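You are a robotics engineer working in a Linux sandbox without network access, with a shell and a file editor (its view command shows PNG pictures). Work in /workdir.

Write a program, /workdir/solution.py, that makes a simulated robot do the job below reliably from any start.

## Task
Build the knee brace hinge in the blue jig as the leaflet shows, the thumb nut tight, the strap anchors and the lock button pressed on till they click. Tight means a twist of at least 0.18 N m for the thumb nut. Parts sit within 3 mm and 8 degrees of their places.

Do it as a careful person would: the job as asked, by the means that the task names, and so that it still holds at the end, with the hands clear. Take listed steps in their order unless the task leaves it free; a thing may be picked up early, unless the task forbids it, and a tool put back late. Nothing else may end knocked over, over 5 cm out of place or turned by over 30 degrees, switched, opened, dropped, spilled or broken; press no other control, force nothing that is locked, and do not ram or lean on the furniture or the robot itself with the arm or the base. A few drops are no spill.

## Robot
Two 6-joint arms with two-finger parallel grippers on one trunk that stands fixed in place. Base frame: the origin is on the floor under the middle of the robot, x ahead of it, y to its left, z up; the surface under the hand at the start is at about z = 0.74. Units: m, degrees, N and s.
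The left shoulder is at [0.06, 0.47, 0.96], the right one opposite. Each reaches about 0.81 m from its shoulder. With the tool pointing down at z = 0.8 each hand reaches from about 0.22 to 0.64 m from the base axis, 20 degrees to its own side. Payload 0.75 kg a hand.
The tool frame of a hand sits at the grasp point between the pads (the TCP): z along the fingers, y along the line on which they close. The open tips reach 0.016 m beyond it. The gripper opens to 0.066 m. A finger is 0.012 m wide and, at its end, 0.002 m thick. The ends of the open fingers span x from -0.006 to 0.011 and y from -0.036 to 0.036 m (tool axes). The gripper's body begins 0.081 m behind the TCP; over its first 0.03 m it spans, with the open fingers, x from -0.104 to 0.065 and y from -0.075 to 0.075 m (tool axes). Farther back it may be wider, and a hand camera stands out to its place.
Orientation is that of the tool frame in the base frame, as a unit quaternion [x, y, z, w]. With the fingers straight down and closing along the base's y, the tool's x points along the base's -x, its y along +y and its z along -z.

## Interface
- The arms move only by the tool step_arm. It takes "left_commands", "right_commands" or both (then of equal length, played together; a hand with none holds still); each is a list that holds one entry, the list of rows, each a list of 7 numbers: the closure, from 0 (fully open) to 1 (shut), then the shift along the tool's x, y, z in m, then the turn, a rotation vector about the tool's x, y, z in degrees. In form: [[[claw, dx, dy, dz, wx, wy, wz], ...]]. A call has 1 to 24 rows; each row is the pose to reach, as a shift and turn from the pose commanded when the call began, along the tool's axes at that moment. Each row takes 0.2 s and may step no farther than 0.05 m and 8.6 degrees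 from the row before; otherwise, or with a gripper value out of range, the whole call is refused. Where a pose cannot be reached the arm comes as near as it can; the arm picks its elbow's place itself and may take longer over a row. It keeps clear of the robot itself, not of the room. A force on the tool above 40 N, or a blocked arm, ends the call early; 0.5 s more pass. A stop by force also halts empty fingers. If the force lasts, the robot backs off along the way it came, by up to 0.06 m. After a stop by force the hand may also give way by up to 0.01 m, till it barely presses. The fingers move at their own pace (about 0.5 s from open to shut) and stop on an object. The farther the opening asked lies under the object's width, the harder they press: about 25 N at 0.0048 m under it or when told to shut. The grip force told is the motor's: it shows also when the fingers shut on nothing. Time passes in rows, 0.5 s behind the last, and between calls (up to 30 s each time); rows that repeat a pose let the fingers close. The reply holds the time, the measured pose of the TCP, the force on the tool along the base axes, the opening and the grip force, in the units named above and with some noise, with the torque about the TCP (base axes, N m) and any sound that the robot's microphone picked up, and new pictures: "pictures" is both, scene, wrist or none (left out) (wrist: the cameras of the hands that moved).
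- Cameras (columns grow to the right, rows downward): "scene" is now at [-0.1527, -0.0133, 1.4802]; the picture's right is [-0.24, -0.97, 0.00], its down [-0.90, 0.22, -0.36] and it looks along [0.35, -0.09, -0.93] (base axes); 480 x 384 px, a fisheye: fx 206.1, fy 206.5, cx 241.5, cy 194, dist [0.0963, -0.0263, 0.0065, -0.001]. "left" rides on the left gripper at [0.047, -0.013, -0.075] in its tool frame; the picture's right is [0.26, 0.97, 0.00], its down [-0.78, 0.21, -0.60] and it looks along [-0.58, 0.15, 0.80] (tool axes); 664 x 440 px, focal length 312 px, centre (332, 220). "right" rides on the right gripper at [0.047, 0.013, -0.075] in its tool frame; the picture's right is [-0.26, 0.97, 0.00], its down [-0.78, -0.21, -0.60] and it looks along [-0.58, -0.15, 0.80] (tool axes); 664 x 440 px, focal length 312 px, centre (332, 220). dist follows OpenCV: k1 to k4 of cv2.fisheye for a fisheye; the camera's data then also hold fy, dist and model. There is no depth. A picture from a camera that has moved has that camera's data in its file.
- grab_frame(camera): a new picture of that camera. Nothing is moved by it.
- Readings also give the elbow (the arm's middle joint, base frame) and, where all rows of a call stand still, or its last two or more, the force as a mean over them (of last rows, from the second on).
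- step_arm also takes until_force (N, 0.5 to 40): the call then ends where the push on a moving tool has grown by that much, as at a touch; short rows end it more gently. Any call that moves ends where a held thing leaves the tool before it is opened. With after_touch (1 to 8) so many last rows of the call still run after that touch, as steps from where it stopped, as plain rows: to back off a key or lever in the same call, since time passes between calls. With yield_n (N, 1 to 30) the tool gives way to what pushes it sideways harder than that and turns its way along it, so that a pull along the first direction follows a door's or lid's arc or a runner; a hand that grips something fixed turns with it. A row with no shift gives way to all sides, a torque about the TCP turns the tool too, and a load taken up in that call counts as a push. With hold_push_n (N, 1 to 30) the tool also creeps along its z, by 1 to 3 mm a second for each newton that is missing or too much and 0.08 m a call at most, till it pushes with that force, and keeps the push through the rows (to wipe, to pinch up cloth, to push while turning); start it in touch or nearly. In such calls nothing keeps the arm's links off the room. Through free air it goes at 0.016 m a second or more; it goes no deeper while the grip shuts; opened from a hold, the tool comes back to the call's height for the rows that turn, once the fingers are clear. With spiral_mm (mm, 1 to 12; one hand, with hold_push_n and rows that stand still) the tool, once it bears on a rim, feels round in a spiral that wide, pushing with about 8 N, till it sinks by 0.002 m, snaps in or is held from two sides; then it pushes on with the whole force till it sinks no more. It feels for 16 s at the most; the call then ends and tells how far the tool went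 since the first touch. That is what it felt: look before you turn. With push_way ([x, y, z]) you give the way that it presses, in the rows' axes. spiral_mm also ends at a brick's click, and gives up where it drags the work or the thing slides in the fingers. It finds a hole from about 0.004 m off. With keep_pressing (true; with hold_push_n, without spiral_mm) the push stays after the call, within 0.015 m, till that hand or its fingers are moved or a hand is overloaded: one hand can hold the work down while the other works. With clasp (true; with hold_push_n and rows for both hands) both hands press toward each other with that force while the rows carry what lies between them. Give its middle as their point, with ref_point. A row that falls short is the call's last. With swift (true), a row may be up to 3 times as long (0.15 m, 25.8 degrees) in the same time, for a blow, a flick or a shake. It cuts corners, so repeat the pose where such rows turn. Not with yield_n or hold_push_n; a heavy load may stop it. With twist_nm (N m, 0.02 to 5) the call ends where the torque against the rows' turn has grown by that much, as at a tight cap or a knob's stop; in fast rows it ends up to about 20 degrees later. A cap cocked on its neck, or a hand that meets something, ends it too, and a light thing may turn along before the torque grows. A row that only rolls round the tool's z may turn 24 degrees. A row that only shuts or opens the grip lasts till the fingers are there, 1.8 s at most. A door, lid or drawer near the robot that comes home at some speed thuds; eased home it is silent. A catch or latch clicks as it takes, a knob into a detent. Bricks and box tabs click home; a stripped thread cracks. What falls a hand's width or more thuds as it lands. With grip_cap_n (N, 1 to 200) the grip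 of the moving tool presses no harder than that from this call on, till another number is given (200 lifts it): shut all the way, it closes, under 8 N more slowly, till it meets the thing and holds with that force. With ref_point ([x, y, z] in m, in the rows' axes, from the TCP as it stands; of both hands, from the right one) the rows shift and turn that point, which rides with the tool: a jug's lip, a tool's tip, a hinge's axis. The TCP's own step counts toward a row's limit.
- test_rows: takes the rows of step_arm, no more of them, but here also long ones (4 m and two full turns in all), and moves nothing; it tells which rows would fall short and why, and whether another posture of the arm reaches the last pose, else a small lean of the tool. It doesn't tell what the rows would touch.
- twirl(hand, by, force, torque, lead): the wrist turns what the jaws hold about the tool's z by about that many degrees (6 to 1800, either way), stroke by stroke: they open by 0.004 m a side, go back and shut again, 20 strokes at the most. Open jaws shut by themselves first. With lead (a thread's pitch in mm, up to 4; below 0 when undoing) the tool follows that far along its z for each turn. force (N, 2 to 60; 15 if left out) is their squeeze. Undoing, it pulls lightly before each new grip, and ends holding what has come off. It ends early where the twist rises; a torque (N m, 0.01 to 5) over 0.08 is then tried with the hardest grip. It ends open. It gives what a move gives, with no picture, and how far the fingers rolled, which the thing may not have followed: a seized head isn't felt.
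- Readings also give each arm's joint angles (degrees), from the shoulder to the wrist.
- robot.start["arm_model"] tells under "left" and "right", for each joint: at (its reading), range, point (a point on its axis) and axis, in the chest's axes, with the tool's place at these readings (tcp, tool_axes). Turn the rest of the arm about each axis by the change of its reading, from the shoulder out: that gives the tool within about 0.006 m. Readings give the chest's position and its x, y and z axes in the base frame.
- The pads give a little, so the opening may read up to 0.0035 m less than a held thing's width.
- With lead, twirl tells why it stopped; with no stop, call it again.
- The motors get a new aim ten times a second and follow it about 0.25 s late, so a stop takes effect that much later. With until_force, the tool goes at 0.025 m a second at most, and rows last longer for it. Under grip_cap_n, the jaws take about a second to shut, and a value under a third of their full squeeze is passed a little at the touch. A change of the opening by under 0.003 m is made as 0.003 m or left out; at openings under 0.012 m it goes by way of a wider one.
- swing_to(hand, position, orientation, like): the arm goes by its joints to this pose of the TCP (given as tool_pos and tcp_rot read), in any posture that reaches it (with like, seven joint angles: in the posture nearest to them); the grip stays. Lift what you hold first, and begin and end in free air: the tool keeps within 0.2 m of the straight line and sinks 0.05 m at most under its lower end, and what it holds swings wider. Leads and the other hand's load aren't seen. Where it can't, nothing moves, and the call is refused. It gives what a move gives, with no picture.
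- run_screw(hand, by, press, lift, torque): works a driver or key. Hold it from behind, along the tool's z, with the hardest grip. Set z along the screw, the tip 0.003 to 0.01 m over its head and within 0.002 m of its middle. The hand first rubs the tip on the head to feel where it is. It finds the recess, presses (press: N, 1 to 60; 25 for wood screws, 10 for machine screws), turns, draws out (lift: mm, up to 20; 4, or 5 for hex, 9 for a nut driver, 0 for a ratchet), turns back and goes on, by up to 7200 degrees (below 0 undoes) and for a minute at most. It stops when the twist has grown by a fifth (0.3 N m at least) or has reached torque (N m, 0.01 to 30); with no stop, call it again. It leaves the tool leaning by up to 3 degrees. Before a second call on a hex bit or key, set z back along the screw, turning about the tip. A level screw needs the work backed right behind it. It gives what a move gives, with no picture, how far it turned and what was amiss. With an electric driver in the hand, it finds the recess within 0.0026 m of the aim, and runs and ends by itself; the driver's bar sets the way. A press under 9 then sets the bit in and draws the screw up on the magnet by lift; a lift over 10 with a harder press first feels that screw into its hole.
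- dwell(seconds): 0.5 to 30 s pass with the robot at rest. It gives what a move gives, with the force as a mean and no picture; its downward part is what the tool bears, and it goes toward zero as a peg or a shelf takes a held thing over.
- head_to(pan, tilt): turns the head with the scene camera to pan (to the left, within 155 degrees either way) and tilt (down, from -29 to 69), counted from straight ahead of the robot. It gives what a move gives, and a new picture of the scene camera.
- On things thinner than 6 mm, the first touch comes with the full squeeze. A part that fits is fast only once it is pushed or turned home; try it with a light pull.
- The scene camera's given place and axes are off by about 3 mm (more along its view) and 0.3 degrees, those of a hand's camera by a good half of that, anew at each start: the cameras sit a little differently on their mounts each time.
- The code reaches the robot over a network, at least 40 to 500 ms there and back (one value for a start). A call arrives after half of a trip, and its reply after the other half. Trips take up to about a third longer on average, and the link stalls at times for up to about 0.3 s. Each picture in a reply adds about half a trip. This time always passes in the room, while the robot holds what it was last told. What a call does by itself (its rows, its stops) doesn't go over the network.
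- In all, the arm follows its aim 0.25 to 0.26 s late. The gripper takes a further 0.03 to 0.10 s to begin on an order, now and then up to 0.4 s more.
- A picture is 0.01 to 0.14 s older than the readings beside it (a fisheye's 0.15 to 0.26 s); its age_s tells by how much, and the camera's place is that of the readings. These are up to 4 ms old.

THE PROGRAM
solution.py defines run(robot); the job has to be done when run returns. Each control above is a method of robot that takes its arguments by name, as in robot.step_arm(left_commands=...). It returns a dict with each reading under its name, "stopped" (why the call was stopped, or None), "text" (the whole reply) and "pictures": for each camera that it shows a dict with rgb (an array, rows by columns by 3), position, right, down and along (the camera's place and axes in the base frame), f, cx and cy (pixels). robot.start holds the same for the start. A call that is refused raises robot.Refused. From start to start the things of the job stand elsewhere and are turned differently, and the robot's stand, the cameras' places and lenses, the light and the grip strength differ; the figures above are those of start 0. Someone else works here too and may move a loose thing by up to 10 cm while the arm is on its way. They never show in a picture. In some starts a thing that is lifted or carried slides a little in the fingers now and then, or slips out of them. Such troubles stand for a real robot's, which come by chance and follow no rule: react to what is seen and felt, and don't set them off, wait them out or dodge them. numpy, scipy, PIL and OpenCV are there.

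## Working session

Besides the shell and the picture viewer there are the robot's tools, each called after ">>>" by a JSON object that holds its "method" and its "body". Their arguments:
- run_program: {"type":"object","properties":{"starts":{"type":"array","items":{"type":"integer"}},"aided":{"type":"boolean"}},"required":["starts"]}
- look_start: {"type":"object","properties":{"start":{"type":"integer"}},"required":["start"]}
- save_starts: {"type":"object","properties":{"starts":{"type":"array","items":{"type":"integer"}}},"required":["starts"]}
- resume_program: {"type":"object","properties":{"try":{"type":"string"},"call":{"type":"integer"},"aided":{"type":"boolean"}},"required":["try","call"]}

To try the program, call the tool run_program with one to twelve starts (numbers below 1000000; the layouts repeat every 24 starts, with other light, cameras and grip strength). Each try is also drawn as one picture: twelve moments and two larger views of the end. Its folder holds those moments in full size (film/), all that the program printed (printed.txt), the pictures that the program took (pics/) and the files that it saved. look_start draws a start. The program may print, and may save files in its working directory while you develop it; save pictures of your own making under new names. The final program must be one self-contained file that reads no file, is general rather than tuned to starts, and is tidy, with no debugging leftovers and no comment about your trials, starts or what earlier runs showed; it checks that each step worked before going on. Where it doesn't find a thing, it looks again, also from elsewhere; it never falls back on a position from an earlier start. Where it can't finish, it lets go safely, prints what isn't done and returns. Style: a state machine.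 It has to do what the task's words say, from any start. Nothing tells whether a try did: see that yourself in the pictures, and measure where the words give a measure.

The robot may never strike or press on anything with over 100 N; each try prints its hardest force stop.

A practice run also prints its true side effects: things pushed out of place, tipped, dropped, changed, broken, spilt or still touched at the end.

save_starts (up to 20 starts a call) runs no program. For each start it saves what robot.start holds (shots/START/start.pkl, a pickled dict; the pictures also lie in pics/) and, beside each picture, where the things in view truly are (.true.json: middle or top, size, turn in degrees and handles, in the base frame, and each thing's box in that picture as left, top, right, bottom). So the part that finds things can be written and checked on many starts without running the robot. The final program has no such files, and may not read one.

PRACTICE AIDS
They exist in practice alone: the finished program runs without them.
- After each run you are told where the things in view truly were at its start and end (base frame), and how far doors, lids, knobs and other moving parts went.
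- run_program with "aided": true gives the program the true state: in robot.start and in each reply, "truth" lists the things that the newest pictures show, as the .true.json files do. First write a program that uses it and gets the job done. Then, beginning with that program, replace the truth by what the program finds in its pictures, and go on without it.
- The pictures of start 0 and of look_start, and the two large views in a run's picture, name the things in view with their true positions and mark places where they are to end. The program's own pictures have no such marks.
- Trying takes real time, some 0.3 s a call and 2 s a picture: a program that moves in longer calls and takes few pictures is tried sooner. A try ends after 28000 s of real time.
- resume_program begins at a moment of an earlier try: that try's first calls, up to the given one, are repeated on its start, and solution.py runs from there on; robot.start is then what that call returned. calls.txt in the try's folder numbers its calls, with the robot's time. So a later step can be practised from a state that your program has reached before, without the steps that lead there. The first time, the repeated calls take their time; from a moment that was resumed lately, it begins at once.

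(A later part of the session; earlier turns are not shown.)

```bash
cd /workdir; cat src/h_plan.py; cat src/g_scene.py
```

```text
# ---------------------------------------------------------------- choosing grips

GRIP_POINT = np.array([3.9, 0, 11]) * MM
FINGER_SKIN = {side: np.vstack([solid.skin(spacing * MM) for solid, spacing in zip(FINGERS[side], (2, 6, 10))]) for side in (1, -1)}
BODY_SKIN = np.vstack([solid.skin(15 * MM) for solid in PALM + LENS])
LET_GO, NUT_OPENING, PRESS_OPENING = 3 * MM, 48 * MM, 13 * MM


def hand_skin(opening):
    return np.vstack([BODY_SKIN] + [FINGER_SKIN[side] + [0, side * opening / 2, 0] for side in (1, -1)])


class Relief:
    """The heights of all that stands on the table, a cell for each mm."""

    CORNER, SIZE, UNIT = np.array([0.2, -0.75]), np.array([800, 1500]), 0.5 * MM

    def __init__(self, things):
        self.maps = {0: np.zeros(self.SIZE[::-1], np.uint8)}
        pieces = [apply(thing.world(), solid.corners) for thing in things for solid in thing.kind.solids]
        for corners in sorted(pieces, key=lambda corners: corners[:, 2].max()):
            height = int(np.clip((corners[:, 2].max() - TABLE_Z) / self.UNIT + 0.5, 0, 255))
            fill_hull(self.maps[0], (corners[:, :2] - self.CORNER) / MM, height)

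    def heights(self, points, margin):
        """The top of all that is within margin mm of each point, seen from above."""
        if margin not in self.maps:
            self.maps[margin] = grown(self.maps[0], margin)
        x, y = np.clip(np.rint((points[:, :2] - self.CORNER) / MM), 0, self.SIZE - 1).astype(int).T
        return TABLE_Z + self.maps[margin][y, x] * self.UNIT

    def rise(self, points, margin):
        return (self.heights(points, margin) - points[:, 2]).max()


def within_reach(arm, tool):
    q = arm.tool.joints(tool) / DEG
    return (q > JOINT_LOW - 3).all() and (q < JOINT_HIGH + 1).all()


def posture_cost(arm, tool, depth=0.0):
    """How awkward it is for an arm to come to this pose, the last depth of the way straight down; infinite if it can't.

    An elbow that has to bend on that last way sticks at first, which takes the hand out of line.
    """
    postures = []
    for up, back in ((0, 0), (depth / 2, 0), (depth, 0), (depth + 0.025, 0), (depth + 0.05, 0.035)):
        postures.append((joints_for(arm.hand, backed(tool, up, back)) - arm.tool.errors[:6]) / DEG)
        if (postures[-1] < JOINT_LOW).any() or (postures[-1] > JOINT_HIGH).any():
            return np.inf
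    _, lift, elbow, roll, bend, spin = np.transpose(postures)
    near_limits = np.square(np.maximum(0, [(lift - 75) / 3.5, (42 - elbow) / 9, (28 - bend) / 6])).sum(0)
    return np.mean(near_limits + (roll / 90) ** 2 + (spin / 90) ** 2) + 4 * (elbow[:3].max() - elbow[2])


def alike(place, kind):
    """The poses in which a thing of this kind looks as it does at place."""
    return [place @ yawed(angle * DEG) for angle in range(0, 360, kind.period or 8)]


def best_pick(arm, relief, places, hold, width):
    """Of the poses that stand for the part, the one to take it by: (cost, pose, opening)."""
    best = (np.inf, None, None)
    for place in places:
        cost = posture_cost(arm, place @ hold)
        for room in (6, 3.5) if cost < best[0] else ():
            opening = min(FULL_OPENING, width + 2 * room * MM)
            points = apply(place @ hold, hand_skin(opening))
            if relief.rise(points, 1) < 0:
                near = sum(np.clip(relief.rise(points, margin) / MM + 1, 0, 4) for margin in (3, 5)) / 2
                best = min(best, (cost + near + (6 - room) / 2, place, opening), key=lambda option: option[0])
    return best


def best_seat(arm, relief, seats, hold, width, step):
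    """Of the poses that stand for the seat, the one to set the part in: (cost, pose, height at which to let go)."""
    best = (np.inf, None, None)
    for seat in seats:
        cost = posture_cost(arm, seat @ hold, step.gate * MM)
        if cost < best[0]:
            points = apply(seat @ hold, np.vstack([hand_skin(width), hand_skin(min(FULL_OPENING, width + 2 * LET_GO))]))
            drop = max(0.0, relief.rise(points, 2) + 1 * MM)
            if drop <= step.fall * MM:
                best = min(best, (cost + drop / 0.003 + (drop / 0.008) ** 2, seat, drop), key=lambda option: option[0])
    return best


# hold: the tool's pose in the part's frame. start, seat: the part's pose at both ends.
# skew: by how much the closing fingers turn the part.
Plan = namedtuple("Plan", "cost arm hold width start skew opening seat drop")


def plan_move(arms, relief, kind, start, seat, step, skews=(0,)):
    """The best way for one of these arms to take a part from start to the seat of a step; or None."""
    best = None
    starts, seats = alike(start, kind), alike(seat, kind)
    for arm, (way, x, y, z, width), tilt, skew in itertools.product(arms, kind.grips, range(7, 56, 4), skews):
        hold = pose(np.array([x, y, z]) * MM, leaning(way * DEG, tilt * DEG)) @ pose(-GRIP_POINT)
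        cost = max(tilt, 15) / 12 + norm(np.subtract((x, y, z, width), kind.grips[0][1:])) / 18 + abs(skew) / 3
        seat_cost, seat, drop = best_seat(arm, relief, seats, hold, width * MM, step)
        if cost + seat_cost < (best.cost if best else np.inf):
            pick_cost, start, opening = best_pick(arm, relief, starts, yawed(skew * DEG) @ hold, (width + abs(skew) / 2) * MM)
            if cost + seat_cost + pick_cost < (best.cost if best else np.inf):
                best = Plan(cost + seat_cost + pick_cost, arm, hold, width * MM, start, skew * DEG, opening, seat, drop)
    return best


def plan_relay(arms, relief, kind, start, seat, step, spots):
    """The first half of the best way by one of these spots, where the part is set down and taken anew; or None."""
    best = (np.inf, None)
    outline = np.vstack([solid.skin(5 * MM) for solid in kind.solids])
    for spot, angle in itertools.product(spots, range(0, kind.period or 1, 15)):
        spot = spot @ yawed(angle * DEG)
        second = relief.rise(apply(spot, outline), 6) < 1 * MM and plan_move(arms, relief, kind, spot, seat, step)
        first = second and second.cost < best[0] and plan_move(arms, relief, kind, start, spot, step._replace(gate=0, fall=3), (0, -10, 10, -20, 20))
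        if first and first.cost + second.cost < best[0]:
            best = (first.cost + second.cost, first)
    return best[1]


def sweep(arm, relief, tool, centre, sense, opening):
    """How far a hand can swivel about the upright through centre, to the left (sense 1) or to the right (-1)."""
    skin = hand_skin(opening)
    for steps in range(14):
        turned = swivelled(tool, centre, sense * steps * 4 * DEG)
        if posture_cost(arm, turned) > 3.5 or relief.rise(apply(turned, skin), 1) > 0:
            break
    return (steps - 1) * 4 * DEG


# hold: the tool's pose at the beginning of a stroke, from the nut's middle along the base's axes.
Stroke = namedtuple("Stroke", "arm hold angle")


def plan_stroke(arms, relief, nut):
    """The longest stroke by which one of these arms can turn the nut at this pose."""
    strokes = []
    for arm, tilt in itertools.product(arms, range(30, 56, 5)):
        centre = nut[:3, 3]
        tool = pose(centre + [0, 0, 20 * MM], leaning(heading_to(arm.hand, centre), tilt * DEG)) @ pose(-GRIP_POINT)
        left, right = (sweep(arm, relief, tool, centre, sense, NUT_OPENING) for sense in (1, -1))
        strokes.append(Stroke(arm, shifted(swivelled(tool, centre, left), -centre), left + right))
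    return max(strokes, key=lambda stroke: stroke.angle)


# The lowest corners of the fingertips when the hand leans.
TIP_CORNER = np.array([8.8, 0, 16]) * MM
Press = namedtuple("Press", "cost arm hold")


def plan_press(arms, relief, place):
    """How to set the fingertips on a part at this pose, on both sides of its hole; or None."""
    presses = []
    for arm, way, tilt in itertools.product(arms, range(0, 360, 15), range(15, 56, 4)):
        hold = pose([0, 0, 15 * MM], leaning(way * DEG, tilt * DEG)) @ pose(-TIP_CORNER)
        cost = posture_cost(arm, place @ hold) + tilt / 12
        if cost < np.inf and relief.rise(apply(raised(place, -2 * MM) @ hold, hand_skin(PRESS_OPENING)), 4) < 0:
            presses.append(Press(cost, arm, hold))
    return min(presses, key=lambda press: press.cost, default=None)


# ---------------------------------------------------------------- the leaflet

# A part's seat (mm): x and y in the frame of the part of step `on` (None: the jig), and z over the table.
# gate: how high above its seat it first meets a pin or a hole. within: how well it has to be in line there.
# fall: from how far above its seat it may be left to slide down. home: how much lower it is then screwed or pressed.
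Step = namedtuple("Step", "name on x y z gate within fall home", defaults=[0])
HUB, THIGH_BAR, CALF_BAR, PLATE = 5, 7, 9, 11
STEPS = [Step("cuff", None, 0, y, top, 9, 0.9, 4) for y, top in NESTS] + [
    Step("pad", None, 0, 0, 12.2, 16.3, 0.9, 11),
    Step("hub", None, 0, 0, 22.2, 33.4, 0.8, 3),
    Step("washer", HUB, 0, 0, 28, 40, 0.55, 16),
    Step("thigh bar", HUB, 0, 0, 31, 37, 0.55, 8),
    Step("washer", HUB, 0, 0, 35, 33, 0.55, 16),
    Step("calf bar", HUB, 0, 0, 38, 30, 0.55, 8),
    Step("washer", HUB, 0, 0, 42, 26, 0.55, 16),
    Step("plate", HUB, 0, 0, 45, 23, 0.55, 6),
    Step("green pin", PLATE, *PIN_HOLES["green pin"], 28.1, 25, 0.5, 12),
    Step("red pin", PLATE, *PIN_HOLES["red pin"], 28.1, 25, 0.5, 12),
    Step("nut", HUB, 0, 0, 60.3, 7.7, 0.5, 2, 7.3),
    Step("button", THIGH_BAR, 0, 55, 33, 7, 0.7, 2, 2),
] + [Step("anchor", k, 0, 0, top + 14, 8, 0.7, 2, 2) for k, (_, top) in enumerate(NESTS)]
BAR_CUFFS = {"thigh bar": (0, 1), "calf bar": (2, 3)}


# ---------------------------------------------------------------- keeping track of the table by sight

def level(shift, yaw):
    """Covariance for a thing that lies flat."""
    return spread(shift, 0.05 * DEG, yaw, 0.15 * MM)


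LOOSE = level(4 * MM, 8 * DEG)
PATTERNS = {name: Pattern(kind.solids) for name, kind in KINDS.items() if kind.grips}


class Scene:
    def __init__(self, robot):
        self.belief = Belief()
        self.arms = {hand: Arm(robot, self.belief, hand) for hand in HANDS}
        self.things = []
        self.jig = self.tray = None

    def add(self, name, parent, local, cov, play):
        self.things.append(Thing(self.belief, name, parent, local, cov, play))
        return self.things[-1]

    def calibrate(self, arm, shot):
        """Find how the camera sits on its mount from the outline of the fingers."""
        solids = [Solid(apply(place, solid.corners) / MM, solid.colour, solid.seen) for finger, place in arm.fingers() for solid in finger]
        wall = [([prism("table", oblong(3000, 3000), 500, 510, seen=False)], np.eye(4))]
        place, cov = self.belief.expect(arm.camera, arm.tool)
        fit = fit_thing(shot, solids, place, 2 * cov, wall)
        if fit.support > 0.35:
            self.belief.absorb(arm.camera, arm.tool, fit)
        return fit.support > 0.35

    def fit(self, arm, shot, solids, start, prior, thing=None, steady=False):
        """Fit solids in a shot amid all else. With steady, what stands on the table moves along with them."""
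        view = inverse(arm.camera.world())
        hands = [(solids, view @ other.tool.world() @ place) for other in self.arms.values()
                 for solids, place in other.fingers() + [(PALM, np.eye(4))] * (other is not arm)]
        rest = [other for other in self.things if other is not thing and not other.lost]
        hands += [(other.kind.solids, view @ other.world()) for other in rest if isinstance(other.parent, Tool)]
        standing = [(other.kind.solids, view @ other.world()) for other in rest if not isinstance(other.parent, Tool)]
        standing.append((TABLE, view @ pose([0.69, 0, TABLE_Z])))
        if not steady:
            return fit_thing(shot, solids, start, prior, hands + standing)
        back = inverse(view @ thing.world())
        return fit_thing(shot, solids, start, prior, hands, [(other, back @ place) for other, place in standing])

    def see_fixture(self, arm, shot, fixture):
        """Take the camera's pose from the jig or the tray."""
        place, cov = self.belief.expect(arm.camera, fixture)
        corners = apply(place, fixture.kind.solids[0].corners)
        if (shot.inside(shot.project(corners)) & (corners[:, 2] > 0.02)).sum() < 4:
            return False
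        turning = both_halves(np.eye(3)) @ lever(place[:3, 3])
        prior = 2 * cov + turning @ spread(0.7 * MM, 0.3 * DEG) @ turning.T
        fits = [self.fit(arm, shot, fixture.kind.solids, place, prior, fixture, True)]
        draws = np.random.default_rng(0).multivariate_normal(np.zeros(6), cov + turning @ spread(1 * MM, 0.5 * DEG) @ turning.T, 6)
        for draw in draws:
            if fits[-1].support > 0.6 or not fits[0].count or fits[0].support > 0.45 and np.trace(cov[3:, 3:]) < DEG ** 2:
                break
            fits.append(self.fit(arm, shot, fixture.kind.solids, nudge(place, draw), prior + cov, fixture, True))
        fit = max(fits, key=lambda f: f.support)
        LOG(f"  {arm.hand} {fixture.name} {fit.support:.2f} n{fit.count:.0f} tries {len(fits)}", shot, arm, fixture, fit)
        if fit.support < 0.42 or fit.count < 25:
            return False
        if self.belief.surprise(arm.camera, fixture, fit) > 25:
            arm.tool.forget(0.0)
        self.belief.absorb(arm.camera, fixture, fit)
        return True

    def see(self, arm, shot, thing, least=0.5):
        """Update a part's pose. Tells whether it is about where it was believed to be."""
        place, cov = self.belief.expect(arm.camera, thing)
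        axes = both_halves(arm.camera.world()[:3, :3].T @ thing.outer()[:3, :3])
        play = axes @ thing.play @ axes.T
        fit = self.fit(arm, shot, thing.kind.solids, place, 2 * cov + 0.02 * play, thing)
        if fit.support < 0.75:
            wide = self.fit(arm, shot, thing.kind.solids, place, 2 * cov + play, thing)
            fit = wide if wide.count > 1.1 * fit.count and wide.support > fit.support else fit
        if thing.name == "hub" and thing.parent is None:
            fit = self.best_turn(arm, shot, thing.kind, fit, 2 * cov + play, thing)
        LOG(f"  {arm.hand} {thing.name} {fit.support:.2f} n{fit.count:.0f}", shot, arm, thing, fit)
        if fit.support < least or fit.count < 8:
            return False
        if self.belief.surprise(arm.camera, thing, fit) > 20:
            thing.loosen(thing.play + np.diag([0, 0, 0, 0, 0, yaw_of(inverse(place) @ fit.place) ** 2]))
        self.belief.absorb(arm.camera, thing, fit)
        return True

    def best_turn(self, arm, shot, kind, fit, prior, thing=None):
        """A thing that is nearly round may fit better when turned."""
        turned = [self.fit(arm, shot, kind.solids, fit.place @ yawed(angle * DEG), prior, thing) for angle in range(18, 360, 18)]
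        best = max(turned, key=lambda other: other.support)
        return best if best.support > fit.support + 0.02 else fit

    def photograph(self, arm):
        shot = arm.shot()
        shot.anchored = any([self.see_fixture(arm, shot, fixture) for fixture in (self.jig, self.tray)])
        return shot

    def look(self, arm, *things):
        shot = self.photograph(arm)
        return [self.see(arm, shot, thing) for thing in things]

    def hidden(self, arm, shot):
        """For every second pixel, whether the camera's own fingers are in the way."""
        mask = np.zeros(shot.image[::2, ::2].shape[:2], np.uint8)
        fingers = [(solids, inverse(arm.camera.local) @ place) for solids, place in arm.fingers()]
        for piece in Sketch(shot, fingers).pieces:
            fill_hull(mask, piece[3] / 2, 1)
        return grown(mask, 3) > 0

    def discover(self, arm, shot, names, floor):
        """Parts of these names that stand in plain view on free ground up to floor high, as (name, fit), best first."""
        camera, hidden = arm.camera.world(), self.hidden(arm, shot)
        view = inverse(camera)
        places, relief = grid((0.3, 0.9), (-0.64, 0.64), 0.004, TABLE_Z), Relief(self.standing())
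        places[:, 2] = relief.heights(places, 0)
        seen = apply(view, places)
        places = places[shot.inside(shot.project(seen)) & (seen[:, 2] > 0.03) & (np.linalg.norm(seen, axis=1) < 0.5)]
        places = places[relief.heights(places, 5) < np.minimum(places[:, 2], TABLE_Z + floor) + MM]
        prior = both_halves(view[:3, :3]) @ spread(5 * MM, 0.7 * DEG, 8 * DEG, 1.5 * MM) @ both_halves(camera[:3, :3])
        found = []
        for name in names:
            kind = KINDS[name]
            for score, place in spot(shot, camera, hidden, PATTERNS[name], places, np.arange(0, kind.period or 1, 12) * DEG):
                fit = self.fit(arm, shot, kind.solids, view @ place, prior)
                if name == "hub" and fit.support > 0.5:
                    fit = self.best_turn(arm, shot, kind, fit, prior)
                outline = shot.project(apply(fit.place, np.vstack([solid.corners for solid in kind.solids])))
                cells = np.clip(outline / 2, 0, np.array(hidden.shape[::-1]) - 1).astype(int)
                plain = np.mean(shot.inside(outline) & ~hidden[cells[:, 1], cells[:, 0]])
                LOG(f"  ? {name} {place[:2, 3].round(3)} score {score:.2f} support {fit.support:.2f} n{fit.count:.0f} plain {plain:.2f}")
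                if fit.support > 0.6 and plain > (0.7 if fit.support > 0.9 else 0.8):
                    found.append((fit.support + 0.3 * score, name, fit))
        return [(name, fit) for _, name, fit in sorted(found, key=lambda entry: -entry[0])]

    def take_stock(self, arm, shot, wanted, floor=0.0):
        """Add to the known things those of the wanted names (a list, with repeats) that this shot shows."""
        wanted = list(wanted)
        for thing in self.things:
            if thing.lost and thing.name in wanted and self.see(arm, shot, thing, 0.65):
                thing.lost = False
                wanted.remove(thing.name)
        for name, fit in self.discover(arm, shot, set(wanted), floor):
            place = arm.camera.world() @ fit.place
            ground = Relief(self.standing()).heights(place[None, :3, 3], 4)[0]
            if name in wanted and ground < TABLE_Z + floor + MM:
                wanted.remove(name)
                thing = self.add(name, None, pose([*place[:2, 3], ground], rot_z(yaw_of(place))), level(0.02, 10 * DEG), LOOSE)
                self.belief.absorb(arm.camera, thing, fit)
                LOG(f"  + {name} {thing.world()[:3, 3].round(3)} {yaw_of(thing.world()) / DEG:.0f}", shot, arm, thing, fit)

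    def standing(self, *but):
        return [thing for thing in self.things if not (thing.lost or thing in but or isinstance(thing.parent, Tool))]


def grid(xs, ys, step, z):
    return np.array([(x, y, z) for x in np.arange(*xs, step) for y in np.arange(*ys, step)])
```

```bash
cd /workdir; cat src/a_geometry.py src/b_models.py src/d_arm_model.py
```

```text
import itertools
from collections import namedtuple

import cv2
import numpy as np
from scipy.spatial import ConvexHull
from scipy.spatial.transform import Rotation

MM = 0.001
DEG = np.pi / 180
TABLE_Z = 0.74
DOWN = np.array([0.0, 0.0, -1.0])
HANDS = ("left", "right")
SIDE = {"left": 1.0, "right": -1.0}


# ---------------------------------------------------------------- poses (4 x 4 matrices)

def turn(vector):
    return cv2.Rodrigues(np.asarray(vector, float))[0]


def turn_vector(matrix):
    return Rotation.from_matrix(matrix).as_rotvec()


def rot_y(angle):
    return turn([0.0, angle, 0.0])


def rot_z(angle):
    return turn([0.0, 0.0, angle])


def pose(position=(0, 0, 0), rotation=None):
    result = np.eye(4)
    result[:3, 3] = position
    if rotation is not None:
        result[:3, :3] = rotation
    return result


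def yawed(angle):
    return pose(rotation=rot_z(angle))


def inverse(t):
    return pose(-t[:3, :3].T @ t[:3, 3], t[:3, :3].T)


def apply(t, points):
    return np.asarray(points) @ t[:3, :3].T + t[:3, 3]


def nudge(t, step):
    """Shift by step[:3] and turn by step[3:] about the pose's own origin, in its parent's axes."""
    return pose(t[:3, 3] + step[:3], turn(step[3:]) @ t[:3, :3])


def gap(a, b):
    """The step that nudges b to a."""
    return np.r_[a[:3, 3] - b[:3, 3], turn_vector(a[:3, :3] @ b[:3, :3].T)]


def shifted(t, shift):
    return pose(t[:3, 3] + shift, t[:3, :3])


def raised(t, height):
    return shifted(t, [0, 0, height])


def swivelled(t, centre, angle):
    """A pose turned about the upright through centre."""
    return pose(centre, rot_z(angle)) @ shifted(t, -centre)


def heading_of(tool):
    return np.arctan2(-tool[1, 0], -tool[0, 0])


def backed(tool, up, back=0.0):
    """A hand's pose, raised and drawn back from where it is heading."""
    return shifted(tool, rot_z(heading_of(tool)) @ [-back, 0, up])


def yaw_of(t):
    return np.arctan2(t[1, 0] - t[0, 1], t[0, 0] + t[1, 1])


def tilt_of(t):
    return np.arccos(np.clip(t[2, 2], -1, 1))


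def wrap(angle, period=2 * np.pi):
    return (angle + period / 2) % period - period / 2


def norm(vector):
    return float(np.linalg.norm(vector))


def spread(shift, tilt, yaw=None, height=None):
    """Covariance of a pose step."""
    height = shift if height is None else height
    yaw = tilt if yaw is None else yaw
    return np.diag(np.square([shift, shift, height, tilt, tilt, yaw]))


def lever(arm):
    """Takes a step about one point to the same step about a point that lies arm away."""
    result = np.eye(6)
    result[:3, 3:] = np.cross(np.eye(3), -np.asarray(arm, float))
    return result


def both_halves(rotation):
    """Takes a step into other axes."""
    return np.kron(np.eye(2), rotation)


# ---------------------------------------------------------------- convex solids

class Solid:
    """A convex piece of a thing. Corners are given in mm."""

    def __init__(self, corners, colour, seen=True):
        self.corners = np.asarray(corners, float) * MM
        self.colour = colour
        self.seen = seen
        hull = ConvexHull(self.corners)
        self.planes = hull.equations[np.unique(hull.equations.round(5), axis=0, return_index=True)[1]]
        self.triangles = self.corners[hull.simplices]

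    def skin(self, spacing):
        """Points all over its surface."""
        points = []
        for triangle in self.triangles:
            count = int(np.linalg.norm(triangle - np.roll(triangle, 1, 0), axis=1).max() / spacing * 1.5) + 1
            shares = np.array([(i, j, count - i - j) for i in range(count + 1) for j in range(count + 1 - i)]) / count
            points.append(shares @ triangle)
        points = np.vstack(points)
        return np.vstack([self.corners, points[np.unique(np.rint(points / spacing), axis=0, return_index=True)[1]]])


def ring(radius, x=0.0, y=0.0, sides=None, phase=0.0):
    sides = sides or (12 if radius < 3 else 20 if radius < 8 else 44)
    angles = (np.arange(sides) + phase) * 2 * np.pi / sides
    return np.c_[x + radius * np.cos(angles), y + radius * np.sin(angles)]


def oblong(length, width, x=0.0, y=0.0, round_=0.0):
    """Outline that is length long along x, with points along long sides so that it can be cut at the camera."""
    a, b = length / 2 - round_, width / 2 - round_
    if round_:
        arc = np.linspace(0, np.pi / 2, 6)
        quarter = np.c_[a + round_ * np.cos(arc), b + round_ * np.sin(arc)]
    else:
        quarter = np.array([[a, b]])
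    along_x = [[u, width / 2] for u in np.arange(0, a - 5, 20)] if length > 70 else []
    along_y = [[length / 2, v] for v in np.arange(0, b - 5, 20)] if width > 70 else []
    quarter = np.vstack([quarter, *along_x, *along_y])
    return np.vstack([quarter * s for s in ((1, 1), (1, -1), (-1, 1), (-1, -1))]) + [x, y]


def stack(colour, *levels, seen=True):
    """The solid spanned by outlines at heights."""
    return Solid(np.vstack([np.c_[line, np.full(len(line), z)] for line, z in levels]), colour, seen)


def prism(colour, outline, low, high, seen=True):
    return stack(colour, (outline, low), (outline, high), seen=seen)


def mark(colour, outline, z, layer=1):
    return prism(colour, outline, z, z + 0.03 * layer)


def peg(x, y, radius, low, high, tip, point):
    """A steel pin whose last tip mm taper to the radius point."""
    sides = len(ring(radius))
    return stack("steel", (ring(radius, x, y), low), (ring(radius, x, y), high - tip), (ring(point, x, y, sides), high))


def fill_hull(image, pixels, value):
    hull = cv2.convexHull(np.clip(pixels * 16, -1e6, 1e6).round().astype(np.int32))
    cv2.fillConvexPoly(image, hull, value, shift=4)


def grown(image, cells):
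    return cv2.dilate(image, cv2.getStructuringElement(cv2.MORPH_ELLIPSE, (2 * cells + 1, 2 * cells + 1)))


# ---------------------------------------------------------------- what the things look like (mm)

# Colour of each surface as a share of the table's (red, green, blue), and how much its brightness varies.
COLOURS = {
    "unknown": (0.6, 0.6, 0.6, 3.0), "table": (0.95, 0.95, 0.95, 0.12), "finger": (0.17, 0.17, 0.16, 0.5),
    "blue": (0.48, 0.67, 0.87, 0.18), "block": (1.08, 1.06, 0.98, 0.1), "block side": (0.5, 0.52, 0.52, 0.35),
    "steel": (0.5, 0.52, 0.55, 0.38), "wood": (0.73, 0.56, 0.36, 0.25), "navy": (0.19, 0.34, 0.66, 0.25),
    "black": (0.27, 0.27, 0.27, 0.27), "nylon": (1.0, 1.0, 0.91, 0.17), "bore": (0.55, 0.55, 0.5, 0.35),
    "alu": (0.95, 0.97, 0.95, 0.15), "hole": (0.35, 0.3, 0.25, 0.5), "teal": (0.35, 0.8, 0.8, 0.2),
    "orange": (1.1, 0.65, 0.35, 0.2), "grey": (0.75, 0.77, 0.77, 0.12), "grey side": (0.5, 0.5, 0.5, 0.25),
    "red": (0.86, 0.27, 0.24, 0.25), "green": (0.25, 0.65, 0.3, 0.25), "foam": (0.13, 0.17, 0.3, 0.3),
    "shell": (0.55, 0.56, 0.58, 0.18), "slot": (0.25, 0.25, 0.25, 0.3), "brass": (0.55, 0.38, 0.1, 0.35),
    "dark": (0.08, 0.07, 0.07, 0.5), "strip": (0.65, 0.65, 0.62, 0.4), "dark red": (0.35, 0.08, 0.07, 0.4),
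}
SIGNS = list(itertools.product((1, -1), repeat=2))
NESTS = ((105, 19), (195, 19), (-95, 26), (-175, 26))
WASHER_PEGS = ((28.5, -80), (28.5, -20), (-28.5, -20))
PIN_HOLES = {"green pin": (-18.6, 10.75), "red pin": (-18.6, -10.75)}


def jig_solids():
    solids = [prism("blue", oblong(121.6, 458, 0, 10), 0, 12.2)]
    for y, top in NESTS:
        outline = oblong(80, 37.8, 0, y)
        solids += [prism("block side", outline, 12.2, top), mark("block", outline, top)]
        pins = [(51.2, 0), (-51.2, 0)] + [(28 * s, 28.5 * t) for s, t in SIGNS]
        solids += [peg(a, y + b, 2.8, 12.2, top + 9, 2, 1.9) for a, b in pins]
    solids += [peg(38.1, 10.6 * s, 2.8, 12.2, 55.6, 2, 1.9) for s in (1, -1)]
    solids += [peg(23.15 * s, 23.15 * t, 2.8, 12.2, 28.5, 2, 1.9) for s, t in SIGNS]
    return solids + [prism("steel", ring(3.9, 51.8 * s, 10 + 221 * t), 12.2, 16.7) for s, t in SIGNS]


def tray_solids():
    solids = [prism("wood", oblong(110, 519.4, 1.5, 9.8), 0, 7.3), prism("wood", oblong(20, 62, -28.5, -102, 3), 7.3, 22)]
    solids += [prism("wood", oblong(94.5, 7, 0, y), 7.3, 18) for y in (110, 235)]
    for x, y in WASHER_PEGS + ((-4.8, -200),):
        solids += [prism("wood", ring(6, x, y), 7.3, 18), prism("steel", ring(3, x, y), 18, 23.3, seen=False)]
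    return solids


def tabbed(colour, radius, width, low, high):
    return [prism(colour, ring(radius), low, high), prism(colour, oblong(24, width, 32), low, high)]


def bar_solids(end, holes, label):
    outline = np.vstack([ring(11, 0, end - 11 * np.sign(end)), oblong(22, abs(end) - 11, 0, (end - 11 * np.sign(end)) / 2)])
    return [prism("alu", outline, 0, 4), prism("alu", ring(13.9), 0, 4.01), mark("hole", ring(4.5), 4),
            *[mark("hole", ring(4.75, 0, y), 4) for y in holes], mark(label, oblong(15.7, 39.7, 0, sum(holes) / 2), 4)]


def plate_solids():
    holes = [ring(3.45, *hole) for hole in (*PIN_HOLES.values(), (-21.5, 0))] + [ring(4.45)]
    return tabbed("grey side", 29, 14.1, 0, 8) + tabbed("grey", 29, 14.1, 8, 8.03) + [mark("hole", hole, 8, 2) for hole in holes]


def pin_solids(colour):
    head = stack(colour, (ring(5.2), 25), (ring(5.95), 25.7), (ring(5.95), 34.3), (ring(5.2), 35))
    return [head, prism("steel", ring(3), 0, 25)]


def cuff_solids():
    outline = oblong(94.9, 49.8, round_=12)
    return [prism("foam", outline, 0, 5.6), prism("shell", outline, 5.6, 11.5), peg(0, 0, 4.05, 11.5, 26, 2.9, 1.6),
            *[mark("slot", oblong(4, 34, x), 11.5) for x in (38, -38)]]


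def nut_solids():
    return [prism("black", ring(18, sides=12), 12, 24), prism("brass", ring(8.6, sides=24), 0, 12), mark("dark", ring(4.1), 24)]


def button_solids():
    return [prism("red", oblong(33.8, 21.9, round_=4), 4, 15), prism("red", oblong(29, 15.7), 0, 4), mark("dark red", ring(4.5), 15)]


def anchor_solids():
    return [prism("black", oblong(51.7, 27.8, round_=3.3), 3.5, 15), prism("black", oblong(49.8, 21.6), 0, 3.5),
            mark("dark", ring(4.5), 15), *[mark("strip", oblong(5.4, 22.2, x), 15) for x in (18.6, -18.6)]]


def finger_solids(side):
    """One finger of the shut gripper, in the tool's frame."""
    tip = [[x, y, 16] for x in (8.8, -1.07) for y in (-0.24, 1.27)]
    middle = [[-18, 4.28, -33], [-18, 17.87, -33], [18.89, 4.79, -33], [18.89, 21.77, -33]]
    back = list(itertools.product((-27, 21), (6, 27), (-57,)))
    knuckle = [[x, y, z] for x, z in ring(9, 19, -49) for y in (5, 28)]
    root = list(itertools.product((-27, 21), (6, 30), (-81,)))
    pieces = (tip + middle, middle + back, back + knuckle + root)
    return [Solid(np.multiply(piece, [1, side, 1]), "finger", seen=piece is pieces[0]) for piece in pieces]


FINGERS = {side: finger_solids(side) for side in (1, -1)}
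PALM = [prism("finger", oblong(50, 150, -2), -111, -81, seen=False), prism("finger", oblong(64, 64), -200, -111, seen=False),
        prism("finger", oblong(80, 50, -64), -150, -95, seen=False)]
LENS = [prism("finger", oblong(40, 60, 45), -105, -75, seen=False)]
TABLE = [prism("table", oblong(700, 1300), -20, 0, seen=False)]

# period: the turn in degrees after which a thing looks the same (0: round). grips: where the fingertips may take it,
# each as (direction of the hand in degrees, x, y, z, width between the fingers), the best ones first.
Kind = namedtuple("Kind", "solids period grips")
KINDS = {
    "jig": Kind(jig_solids(), 360, []),
    "tray": Kind(tray_solids(), 360, []),
    "cuff": Kind(cuff_solids(), 180, [(0, x, 0, 9, 50) for x in (0, -12, 12)] + [(way, 0, 0, 20.5, 8) for way in range(15, 180, 15)]),
    "pad": Kind([prism("navy", ring(28.5), 0, 10)], 0, [(0, 0, 0, 8.5, 58)]),
    "hub": Kind(tabbed("black", 28.9, 13.7, 0, 5.7) + [peg(0, 0, 3.95, 5.7, 46, 2, 3.1)], 360,
                [(way, 0, 0, 36, 8) for way in range(-84, 85, 6)]),
    "washer": Kind([prism("nylon", ring(13), 0, 3), mark("bore", ring(4.5), 3)], 0, [(0, 0, 0, 2, 26)]),
    "thigh bar": Kind(bar_solids(221.6, (105, 195), "teal") + [peg(0, 55, 4, 4, 13, 2.4, 2.1)], 360,
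                      [(-90, 0, y, 2.5, 22) for y in (135, 125, 145, 155)]),
    "calf bar": Kind(bar_solids(-199.2, (-95, -175), "orange"), 360, [(90, 0, -y, 2.5, 22) for y in (135, 125, 115, 145, 160)]),
    "plate": Kind(plate_solids(), 360, [(way, 0, 0, 4.5, 58) for way in range(-66, 67, 6)]),
    "green pin": Kind(pin_solids("green"), 0, [(0, 0, 0, 31.5, 12)]),
    "red pin": Kind(pin_solids("red"), 0, [(0, 0, 0, 31.5, 12)]),
    "nut": Kind(nut_solids(), 30, [(15, 0, 0, 19, 35)]),
    "button": Kind(button_solids(), 180, [(0, 0, 0, 11.5, 22), (90, 0, 0, 11.5, 34)]),
    "anchor": Kind(anchor_solids(), 180, [(0, 0, 0, 11.5, 28), (90, 0, 0, 11.5, 52)]),
}


def squeezed(kind, opening):
    """A soft part as it looks between the fingers."""
    share = (opening - 0.5 * MM) / np.ptp(kind.solids[0].corners[:, 1])
    return kind._replace(solids=[Solid(solid.corners / MM * [1, share, 1], solid.colour) for solid in kind.solids])


TRAY_PLACES = [("washer", *at, 18) for at in WASHER_PEGS] + [
    ("plate", -4.8, -200, 18), ("green pin", -28.5, -80.8, 8), ("red pin", -28.5, -122.8, 8),
    ("thigh bar", 28.8, 45, 18), ("calf bar", -26.2, 250, 18)]


# ---------------------------------------------------------------- the arms' geometry

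UPPER_ARM, FOREARM, HAND, FULL_OPENING = 0.3059, 0.3, 0.2, 0.066
# The joint angles that plans keep within. The wrist stays bent one way: the arm can't follow a path through straight.
JOINT_LOW = np.array([-170, -85, 19, -140, 15, -165])
JOINT_HIGH = np.array([170, 81, 160, 140, 120, 165])
JOINT_ZERO = np.array([0, 11.31, -11.31, 0, 0, 0]) * DEG


def shoulder(hand):
    return np.array([0.06, 0.47 * SIDE[hand], 0.96])


def camera_mount(hand):
    side = SIDE[hand]
    right, along = np.array([0.2563 * side, 0.9666, 0]), np.array([-0.5769, 0.1523 * side, 0.8025])
    axes = Rotation.from_matrix(np.c_[right, np.cross(along, right), along]).as_matrix()
    return pose([0.0471, -0.0125 * side, -0.0753], axes)


def forward(hand, q):
    """The tool's pose at these joint angles, and how a step of it follows from a step of the joints."""
    side = SIDE[hand]
    axes = ([0, 0, -side], [0, 1, 0], [0, 1, 0], [0, 0, -side], [0, 1, 0], [0, 0, -side])
    links = (0, UPPER_ARM, FOREARM, 0, 0, HAND)
    rotation, point, joints = np.eye(3), shoulder(hand), []
    for axis, angle, link in zip(axes, q, links):
        joints.append((point, rotation @ axis))
        rotation = rotation @ turn(np.multiply(axis, angle))
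        point = point + rotation[:, 2] * link
    points, ways = np.array(joints).transpose(1, 0, 2)
    return pose(point, rotation), np.c_[np.cross(ways, point - points), ways].T


def joints_for(hand, tool):
    """The joint angles for a tool pose, with the elbow up and the wrist bent the usual way."""
    side = SIDE[hand]
    wrist = tool[:3, 3] - HAND * tool[:3, 2] - shoulder(hand)
    length = min(norm(wrist), UPPER_ARM + FOREARM - 1e-6)
    heading = np.arctan2(wrist[1], wrist[0])
    elbow = np.arccos(np.clip((length ** 2 - UPPER_ARM ** 2 - FOREARM ** 2) / (2 * UPPER_ARM * FOREARM), -1, 1))
    lift = np.arctan2(norm(wrist[:2]), wrist[2]) - np.arctan2(FOREARM * np.sin(elbow), UPPER_ARM + FOREARM * np.cos(elbow))
    rest = (rot_z(heading) @ rot_y(lift + elbow)).T @ tool[:3, :3]
    roll, bend, spin = np.arctan2(rest[1, 2], rest[0, 2]), np.arccos(np.clip(rest[2, 2], -1, 1)), np.arctan2(rest[2, 1], -rest[2, 0])
    return np.array([-side * heading, lift, elbow, -side * roll, bend, -side * spin])


def weight_torques(hand, q):
    """About what the arm's own weight asks of each joint."""
    tool, slopes = forward(hand, q)
    torques = slopes.T @ lever(-0.11 * tool[:3, 2]).T @ [0, 0, -9.0, 0, 0, 0]
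    return torques + np.array([0, 3.8 * np.sin(q[1]), 0, 0, 0, 0]) + np.array([0, 1.4, 1.4, 0, 0, 0]) * np.sin(q[1] + q[2])


def leaning(heading, tilt):
    """The tool's orientation with the fingers leaning toward heading by tilt, and closing level."""
    return rot_z(heading) @ rot_y(-tilt) @ np.diag([-1.0, 1.0, -1.0])


def heading_to(hand, point):
    return np.arctan2(point[1] - shoulder(hand)[1], point[0] - shoulder(hand)[0])
```

```bash
cd /workdir; cat src/e_belief.py; cat dev/build.py; cat dev/z_dev.py; cat dev/brief.py; cat dev/lg.sh
```

```text
# ---------------------------------------------------------------- where everything is believed to be

class Belief:
    """One Kalman filter over the arms' reading errors, the cameras' mounts and the poses of all things."""

    def __init__(self):
        self.cov = np.zeros((0, 0))
        self.members = []

    def enrol(self, member, cov):
        first = len(self.cov)
        self.cov = np.pad(self.cov, (0, len(cov)))
        self.cov[first:, first:] = cov
        self.members.append(member)
        return slice(first, len(self.cov))

    def restart(self, rows, cov):
        self.cov[rows] = 0
        self.cov[:, rows] = 0
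        self.cov[rows, rows] = cov

    def relation(self, frame, thing):
        """The thing's pose in a frame, and how a step of that follows from the unknowns."""
        outer, inner = frame.world(), thing.world()
        slopes = thing.slopes(inner[:3, 3]) - frame.slopes(inner[:3, 3])
        return inverse(outer) @ inner, both_halves(outer[:3, :3].T) @ slopes

    def expect(self, frame, thing):
        place, slopes = self.relation(frame, thing)
        return place, slopes @ self.cov @ slopes.T

    def surprise(self, camera, thing, fit):
        """Squared distance, in standard deviations, of a fit from what was expected."""
        place, cov = self.expect(camera, thing)
        pull = fit.pull + fit.weight @ gap(fit.place, place)
        step = cov @ np.linalg.solve(np.eye(6) + fit.weight @ cov, pull)
        return step @ np.linalg.solve(cov, step)

    def absorb(self, camera, thing, fit):
        total = np.zeros(len(self.cov))
        for _ in range(2):
            place, slopes = self.relation(camera, thing)
            gain = self.cov @ slopes.T @ np.linalg.inv(np.eye(6) + fit.weight @ slopes @ self.cov @ slopes.T)
            step = gain @ (fit.pull + fit.weight @ (gap(fit.place, place) + slopes @ total)) - total
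            for member in self.members:
                member.correct(step[member.rows])
            total += step
        self.cov = self.cov - gain @ fit.weight @ slopes @ self.cov
        self.cov = (self.cov + self.cov.T) / 2


class Frame:
    """A pose that rides with a parent, or stands in the base frame."""

    def __init__(self, belief, parent, local, cov):
        self.belief, self.parent, self.local = belief, parent, local
        self.rows = belief.enrol(self, cov)

    def outer(self):
        return self.parent.world() if self.parent else np.eye(4)

    def world(self):
        return self.outer() @ self.local

    def slopes(self, point):
        result = self.parent.slopes(point) if self.parent else np.zeros((6, len(self.belief.cov)))
        result[:, self.rows] = lever(point - self.world()[:3, 3]) @ both_halves(self.outer()[:3, :3])
        return result

    def correct(self, step):
        self.local = nudge(self.local, step)

    def loosen(self, cov):
        self.belief.cov[self.rows, self.rows] += cov


class Thing(Frame):
    """play is the covariance of how it may have moved unseen."""

    def __init__(self, belief, name, parent, local, cov, play):
        super().__init__(belief, parent, local, cov)
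        self.name, self.kind, self.play = name, KINDS[name], play
        self.lost = False

    def put(self, parent, local, cov, play):
        self.parent, self.local, self.play, self.lost = parent, local, play, False
        self.kind = KINDS[self.name]
        self.belief.restart(self.rows, cov)

    def hand_over(self, parent):
        """From now on it rides with another parent."""
        self.local, slopes = self.belief.relation(parent, self)
        self.parent = parent
        self.belief.cov[self.rows] = slopes @ self.belief.cov
        self.belief.cov[:, self.rows] = self.belief.cov @ slopes.T


class Tool:
    """The true pose of a hand, from the joint angles that go with its reading.

    The errors are: each joint's zero, the give of four joints under the arm's weight, the place of the arm's base,
    that of the hand on the wrist, and a rest that is forgotten as the hand moves on.
    """

    REST = spread(0.5 * MM, 0.14 * DEG)

    def __init__(self, belief, hand, q):
        self.belief, self.hand, self.q = belief, hand, q
        sizes = np.r_[np.array([0.7, 1.0, 1.5, 2.5, 2.0, 2.0]) * DEG, np.array([0.05, 0.1, 0.5, 0.5]) * DEG,
                      [1 * MM] * 3, [0.15 * DEG] * 3, [1 * MM] * 3, [0.4 * DEG] * 3, np.sqrt(np.diag(self.REST))]
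        self.errors = np.zeros(len(sizes))
        self.rows = belief.enrol(self, np.diag(sizes ** 2))
        self.cached = None

    def model(self, q):
        """The true pose at these joint angles, and how a step of it follows from the errors."""
        tool, joints = forward(self.hand, q + self.errors[:6])
        load = (weight_torques(self.hand, q) - [0, 8.5, 3.8, 0, 0, 0])[1:5]
        slopes = np.c_[joints, joints[:, 1:5] * load, lever(tool[:3, 3] - shoulder(self.hand)), both_halves(tool[:3, :3]), np.eye(6)]
        return nudge(tool, slopes[:, 6:] @ self.errors[6:]), slopes

    def joints(self, tool):
        """The joint angles that would be read with the hand truly at this pose."""
        aim = tool
        for _ in range(3):
            q = joints_for(self.hand, aim) - self.errors[:6]
            aim = nudge(tool, -self.model(q)[1][:, 6:] @ self.errors[6:])
        return q

    def world(self):
        self.cached = self.cached or self.model(self.q)
        return self.cached[0]

    def slopes(self, point):
        result = np.zeros((6, len(self.belief.cov)))
        result[:, self.rows] = lever(point - self.world()[:3, 3]) @ self.cached[1]
        return result

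    def correct(self, step):
        self.errors = self.errors + step
        self.cached = None

    def follow(self, q):
        moved = gap(forward(self.hand, q)[0], forward(self.hand, self.q)[0])
        self.q, self.cached = q, None
        self.forget(np.exp(-norm(moved[:3]) / 0.06 - norm(moved[3:]) / 0.5 - 0.01))

    def forget(self, keep):
        rest = slice(self.rows.stop - 6, self.rows.stop)
        self.errors[-6:] *= keep
        self.belief.cov[rest] *= keep
        self.belief.cov[:, rest] *= keep
        self.belief.cov[rest, rest] += (1 - keep ** 2) * self.REST
        self.cached = None
"""build.py [final | key=value ...]"""
import sys,glob,re
src=''.join(open(f).read() for f in sorted(glob.glob('/workdir/src/[a-y]_*.py')))
if sys.argv[1:]==['final']:
    src=re.sub(r'(?m)^\s*LOG\(.*\n','',src); assert 'LOG' not in src
else:
    cfg={k:(int(v) if v.lstrip('-').isdigit() else v) for k,v in (a.split('=') for a in sys.argv[1:])}
    src+=open('/workdir/dev/z_dev.py').read()+f'\nCONFIG = {cfg!r}\n'
    if 'extra' in cfg: src+=open(cfg['extra']).read()
compile(src,'solution.py','exec'); open('/workdir/solution.py','w').write(src); print(len(src.splitlines()),'lines')


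# ======== DEV ONLY
import pickle, io, os, time, traceback
DEV = dict(calls=[], n=0, shot=None, im=None, t=0.0, cpu=time.process_time(), out=None)
np.set_printoptions(suppress=True, linewidth=200)

def say(text):
    if DEV['out'] is None: DEV['out'] = open('log.txt', 'w')
    DEV['out'].write(f"[{DEV['n']:3d} {DEV['t']:6.1f}] {text}\n"); DEV['out'].flush()

class Recorder:
    def __init__(s, robot): s.robot = robot; s.start = robot.start; s.Refused = robot.Refused
    def __getattr__(s, name):
        def call(**kw):
            reply = getattr(s.robot, name)(**kw); DEV['n'] += 1; DEV['t'] = reply.get('t', DEV['t'])
            if reply.get('truth'): DEV['truth'] = reply['truth']
            slim = dict(reply); slim['pictures'] = {c: {k: v for k, v in p.items() if k != 'rgb'} for c, p in reply.get('pictures', {}).items()}
            DEV['calls'].append((DEV['n'], name, kw, slim))
            extra = [l for l in reply['text'].split('\n') if l and not l.startswith(('t:', 'left', 'right', 'chest', 'head pan', 'truth', 'pictures', 'stops so far')) and name != 'grab_frame']
            if extra or reply.get('stopped'): say(f"    ! {name} {reply.get('stopped')} {extra}"[:400])
            return reply
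        return call

class Pk(pickle.Pickler):
    def persistent_id(s, o):
        if isinstance(o, Recorder): return 'robot'
        if isinstance(o, type) and globals().get(o.__name__) is o: return 'class:' + o.__name__
        if type(o).__name__ == 'Kind': return next(('kind:' + n for n, k in KINDS.items() if k is o), None)
    def reducer_override(s, o):
        if not isinstance(o, type) and globals().get(type(o).__name__) is type(o) and not isinstance(o, tuple):
            return object.__new__(type(o)).__reduce_ex__(1)[:2] + (o.__dict__,)
        if isinstance(o, tuple) and hasattr(o, '_fields'): return type(o), tuple(o)
        return NotImplemented

def load_snapshot(path, robot):
    class Up(pickle.Unpickler):
        def persistent_load(s, i):
            return robot if i == 'robot' else KINDS[i[5:]] if i.startswith('kind:') else globals()[i[6:]]
    return Up(open(path, 'rb')).load()

def flush_overlay():
    if DEV['im'] is not None: cv2.imwrite(f"ov/{DEV['imn']:03d}.jpg", DEV['im'][::-1, ::-1], [1, 88]); DEV['im'] = None

def LOG(text, shot=None, arm=None, thing=None, fit=None, job=None, state=None, goal=None, point=None):
    if job is not None:
        flush_overlay(); os.makedirs('snap', exist_ok=True)
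        with open(f"snap/{DEV['n']:03d}_{state.__name__}.pkl", 'wb') as f: Pk(f).dump((job, state.__name__, DEV['n']))
        if state.__name__ == 'next_step': pickle.dump(DEV['calls'], open('calls.pkl', 'wb'))
        say(f"== {state.__name__} step {len(job.placed)} cpu {time.process_time() - DEV['cpu']:.0f} at {time.strftime('%H:%M:%S')}")
        if len(job.placed) >= DEV.get('stop', 99) or DEV['t'] > DEV.get('tmax', 2300): raise StopIteration
        return
    if goal is not None:
        p = GRIP_POINT if point is None else point; T = arm.tool.world(); way = -goal[:2, 0] / norm(goal[:2, 0]); R = np.array([[*way, 0], [-way[1], way[0], 0], [0, 0, 1]])
        text = f"  {text}: miss {(R @ (apply(T, p) - apply(goal, p)) / MM).round(1)} {(R @ gap(T, goal)[3:] / DEG).round(1)} F {(R @ arm.reply[arm.hand + '_force']).round(0)} open {arm.opening / MM:.1f}"
    if shot is not None:
        os.makedirs('ov', exist_ok=True)
        if shot is not DEV['shot']:
            flush_overlay(); DEV.update(shot=shot, imn=DEV['n'], im=np.clip(shot.image[..., ::-1] * 215, 0, 255).astype(np.uint8).copy())
        if DEV['im'] is not None:
            th = [(thing.kind.solids, fit.place)] + [(s, inverse(arm.camera.local) @ p) for s, p in arm.fingers()] + [([prism('table', oblong(3000, 3000), 900, 910, False)], np.eye(4))]
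            e = Sketch(shot, th).edges(5); col = (0, 200, 0) if thing.name in ('jig', 'tray') else (0, 0, 255)
            for p in shot.project(apply(fit.place, e.point)): cv2.circle(DEV['im'], tuple(np.rint(p * 16).astype(int).tolist()), 8, col, -1, cv2.LINE_AA, 4)
        place, cov = thing.belief.expect(arm.camera, thing); Rw = arm.camera.world()[:3, :3]
        text += f" d {(both_halves(Rw) @ gap(fit.place, place) / ([MM] * 3 + [DEG] * 3)).round(1)} s {thing.belief.surprise(arm.camera, thing, fit):.0f}"
        T = DEV.get('truth'); T = T.get('things', T) if isinstance(T, dict) else T
        if T and thing.name not in ('jig', 'tray'):
            W = arm.camera.world() @ fit.place; near = [t for t in T if thing.name.split()[0] in t['name'] and norm(np.subtract(t['centre'], W[:3, 3])) < 0.13]
            if near:
                t = min(near, key=lambda t: norm(np.subtract(t['centre'], W[:3, 3])))
                text += f" | seen {(W[:3, 3] / MM).round(1)} true {t['centre'][:2]} foot {t['foot_top_z'][0]} yaw {t['yaw']} tilt {t['tilt']}"
    say(text)

def run(robot):
    robot = Recorder(robot); DEV.update(CONFIG)
    try:
        if DEV.get('snap') and robot.start['t'] > 5:
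            job, state, DEV['n'] = load_snapshot(DEV['snap'], robot); state = getattr(job, DEV.get('state', state))
        else:
            job = Job(robot); state = job.start
        job.run(state)
    except StopIteration: pass
    except Exception:
        say(traceback.format_exc()); print(traceback.format_exc()[-600:])
    flush_overlay(); pickle.dump(DEV['calls'], open('calls.pkl', 'wb'))
    print('placed', len(job.placed), 't', DEV['t'], 'calls', DEV['n'], 'cpu', round(time.process_time() - DEV['cpu']))
"""brief.py run : one line per step"""
import sys,re
for run in sys.argv[1:]:
    print('#',run)
    L=[l for l in open(f'/workdir/runs/{run}/log.txt').read().splitlines() if "None ['stops so far" not in l]
    cur=None;out='';t0=0
    for l in L:
        m=re.match(r'\[\s*(\d+)\s+([\d.]+)\] (.*)',l)
        if not m: print(l); continue
        n,t,s=int(m[1]),float(m[2]),m[3]
        if s.startswith('== '):
            st=s.split()[1]; k=int(s.split()[3])
            if k!=cur:
                if out: print(f'{cur:2d} {t-t0:4.0f}s',out)
                cur=k;out=f'@{n}';t0=t
            if st in('search','recover','set_down','give_up','report','withdraw','reach_nut','press'): out+=f' {st.upper()}@{n}'
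        elif s.startswith('plan'): p=s.split(); i=p.index('cost'); out+=f' | {" ".join(p[1:i-1])} {p[i-1][0].upper()} t{p[i+3]} d{p[i+5]}'+(' relay' if 'True' in s else '')+' '
        elif s.startswith('  hover'): out+='h'
        elif s.startswith('  grasp'): out+='G'
        elif s.startswith('  entered'): out+='E'
        elif s.startswith('sits'): out+=' sits'+re.sub(r'\s+',' ',s[s.index('['):]).replace('tilt ','t').replace('turned ','y')
        elif s.startswith('    !'): out+=' !'+('force' if 'force' in s else 'left' if 'left the' in s else 'click' if 'click' in s else 'thud' if 'thud' in s else s[6:60])+f'@{n}'
        elif s.startswith('  turned'): out+='.'
        elif s.startswith('clicked'): out+=' '+s
    print(f'{cur:2d} {t-t0:4.0f}s',out)
#!/bin/bash
# lg.sh run from to [width]: log lines between two call numbers
awk -v a=$2 -v b=$3 '{n=substr($0,2); sub(/^ +/,"",n); n=n+0; if(n>=a&&n<=b) print}' /workdir/runs/$1/log.txt | grep -v "  ? \| jig \| tray \|None \['stops so" | sed 's/  */ /g' | cut -c1-${4:-190}
```

```bash
cd /workdir; ls runs | tail -12; python3 dev/brief.py 025_start3; grep -n "plan button" runs/025_start3/log.txt
```

```text
021_start3
022_start1
023_start3
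024_start0
024_start1
024_start2
024_start4
024_start5
024_start6
024_start7
024_start8
025_start3
# 025_start3
14 1142s @725 | nut R t47 d0.0 hGhE sits[-0. -0. -0.1] t0.1 y0.0
15  192s @751 | button R t19 d0.0 relay hhG SET_DOWN@764h | button L t35 d0.0 hGhEhhEhEhEhEhEhE sits[-0.3 -0. -0.4] t0.1 y1.1 PRESS@869h !step_arm None ['heard: snap']@877 clicked False height -3.6
16   53s @881 | anchor L t15 d0.0 hGhE sits[-0.2 -0.2 -0.2] t0.1 y0.2 PRESS@906h !step_arm None ['heard: snap']@915 clicked False height -1.8
17   74s @918 | anchor L t23 d0.0 hGhhE sits[-0.1 0. -0.2] t0.1 y0.1 PRESS@946h !step_arm None ['heard: snap']@955 clicked False height -1.4h clicked False height -1.5
18   64s @970 | anchor R t31 d0.0 hGhhE sits[-0.2 -0.2 -0.2] t0.1 y3.6 PRESS@999h !step_arm None ['heard: snap']@1008 clicked False height -1.7
19   56s @1012 | anchor R t19 d0.0 hGhE sits[-0.5 0. -0.3] t0.1 y1.2 PRESS@1038h !step_arm None ['heard: snap']@1049 clicked False height -1.9
20    5s @1052 WITHDRAW@1052 REPORT@1053
44:[751 1142.2] plan button right cost 1.9 tilt 19 drop 0.0 relay True width 22 skew 0
71:[773 1181.0] plan button left cost 5.4 tilt 35 drop 0.0 relay False width 22 skew 0
```

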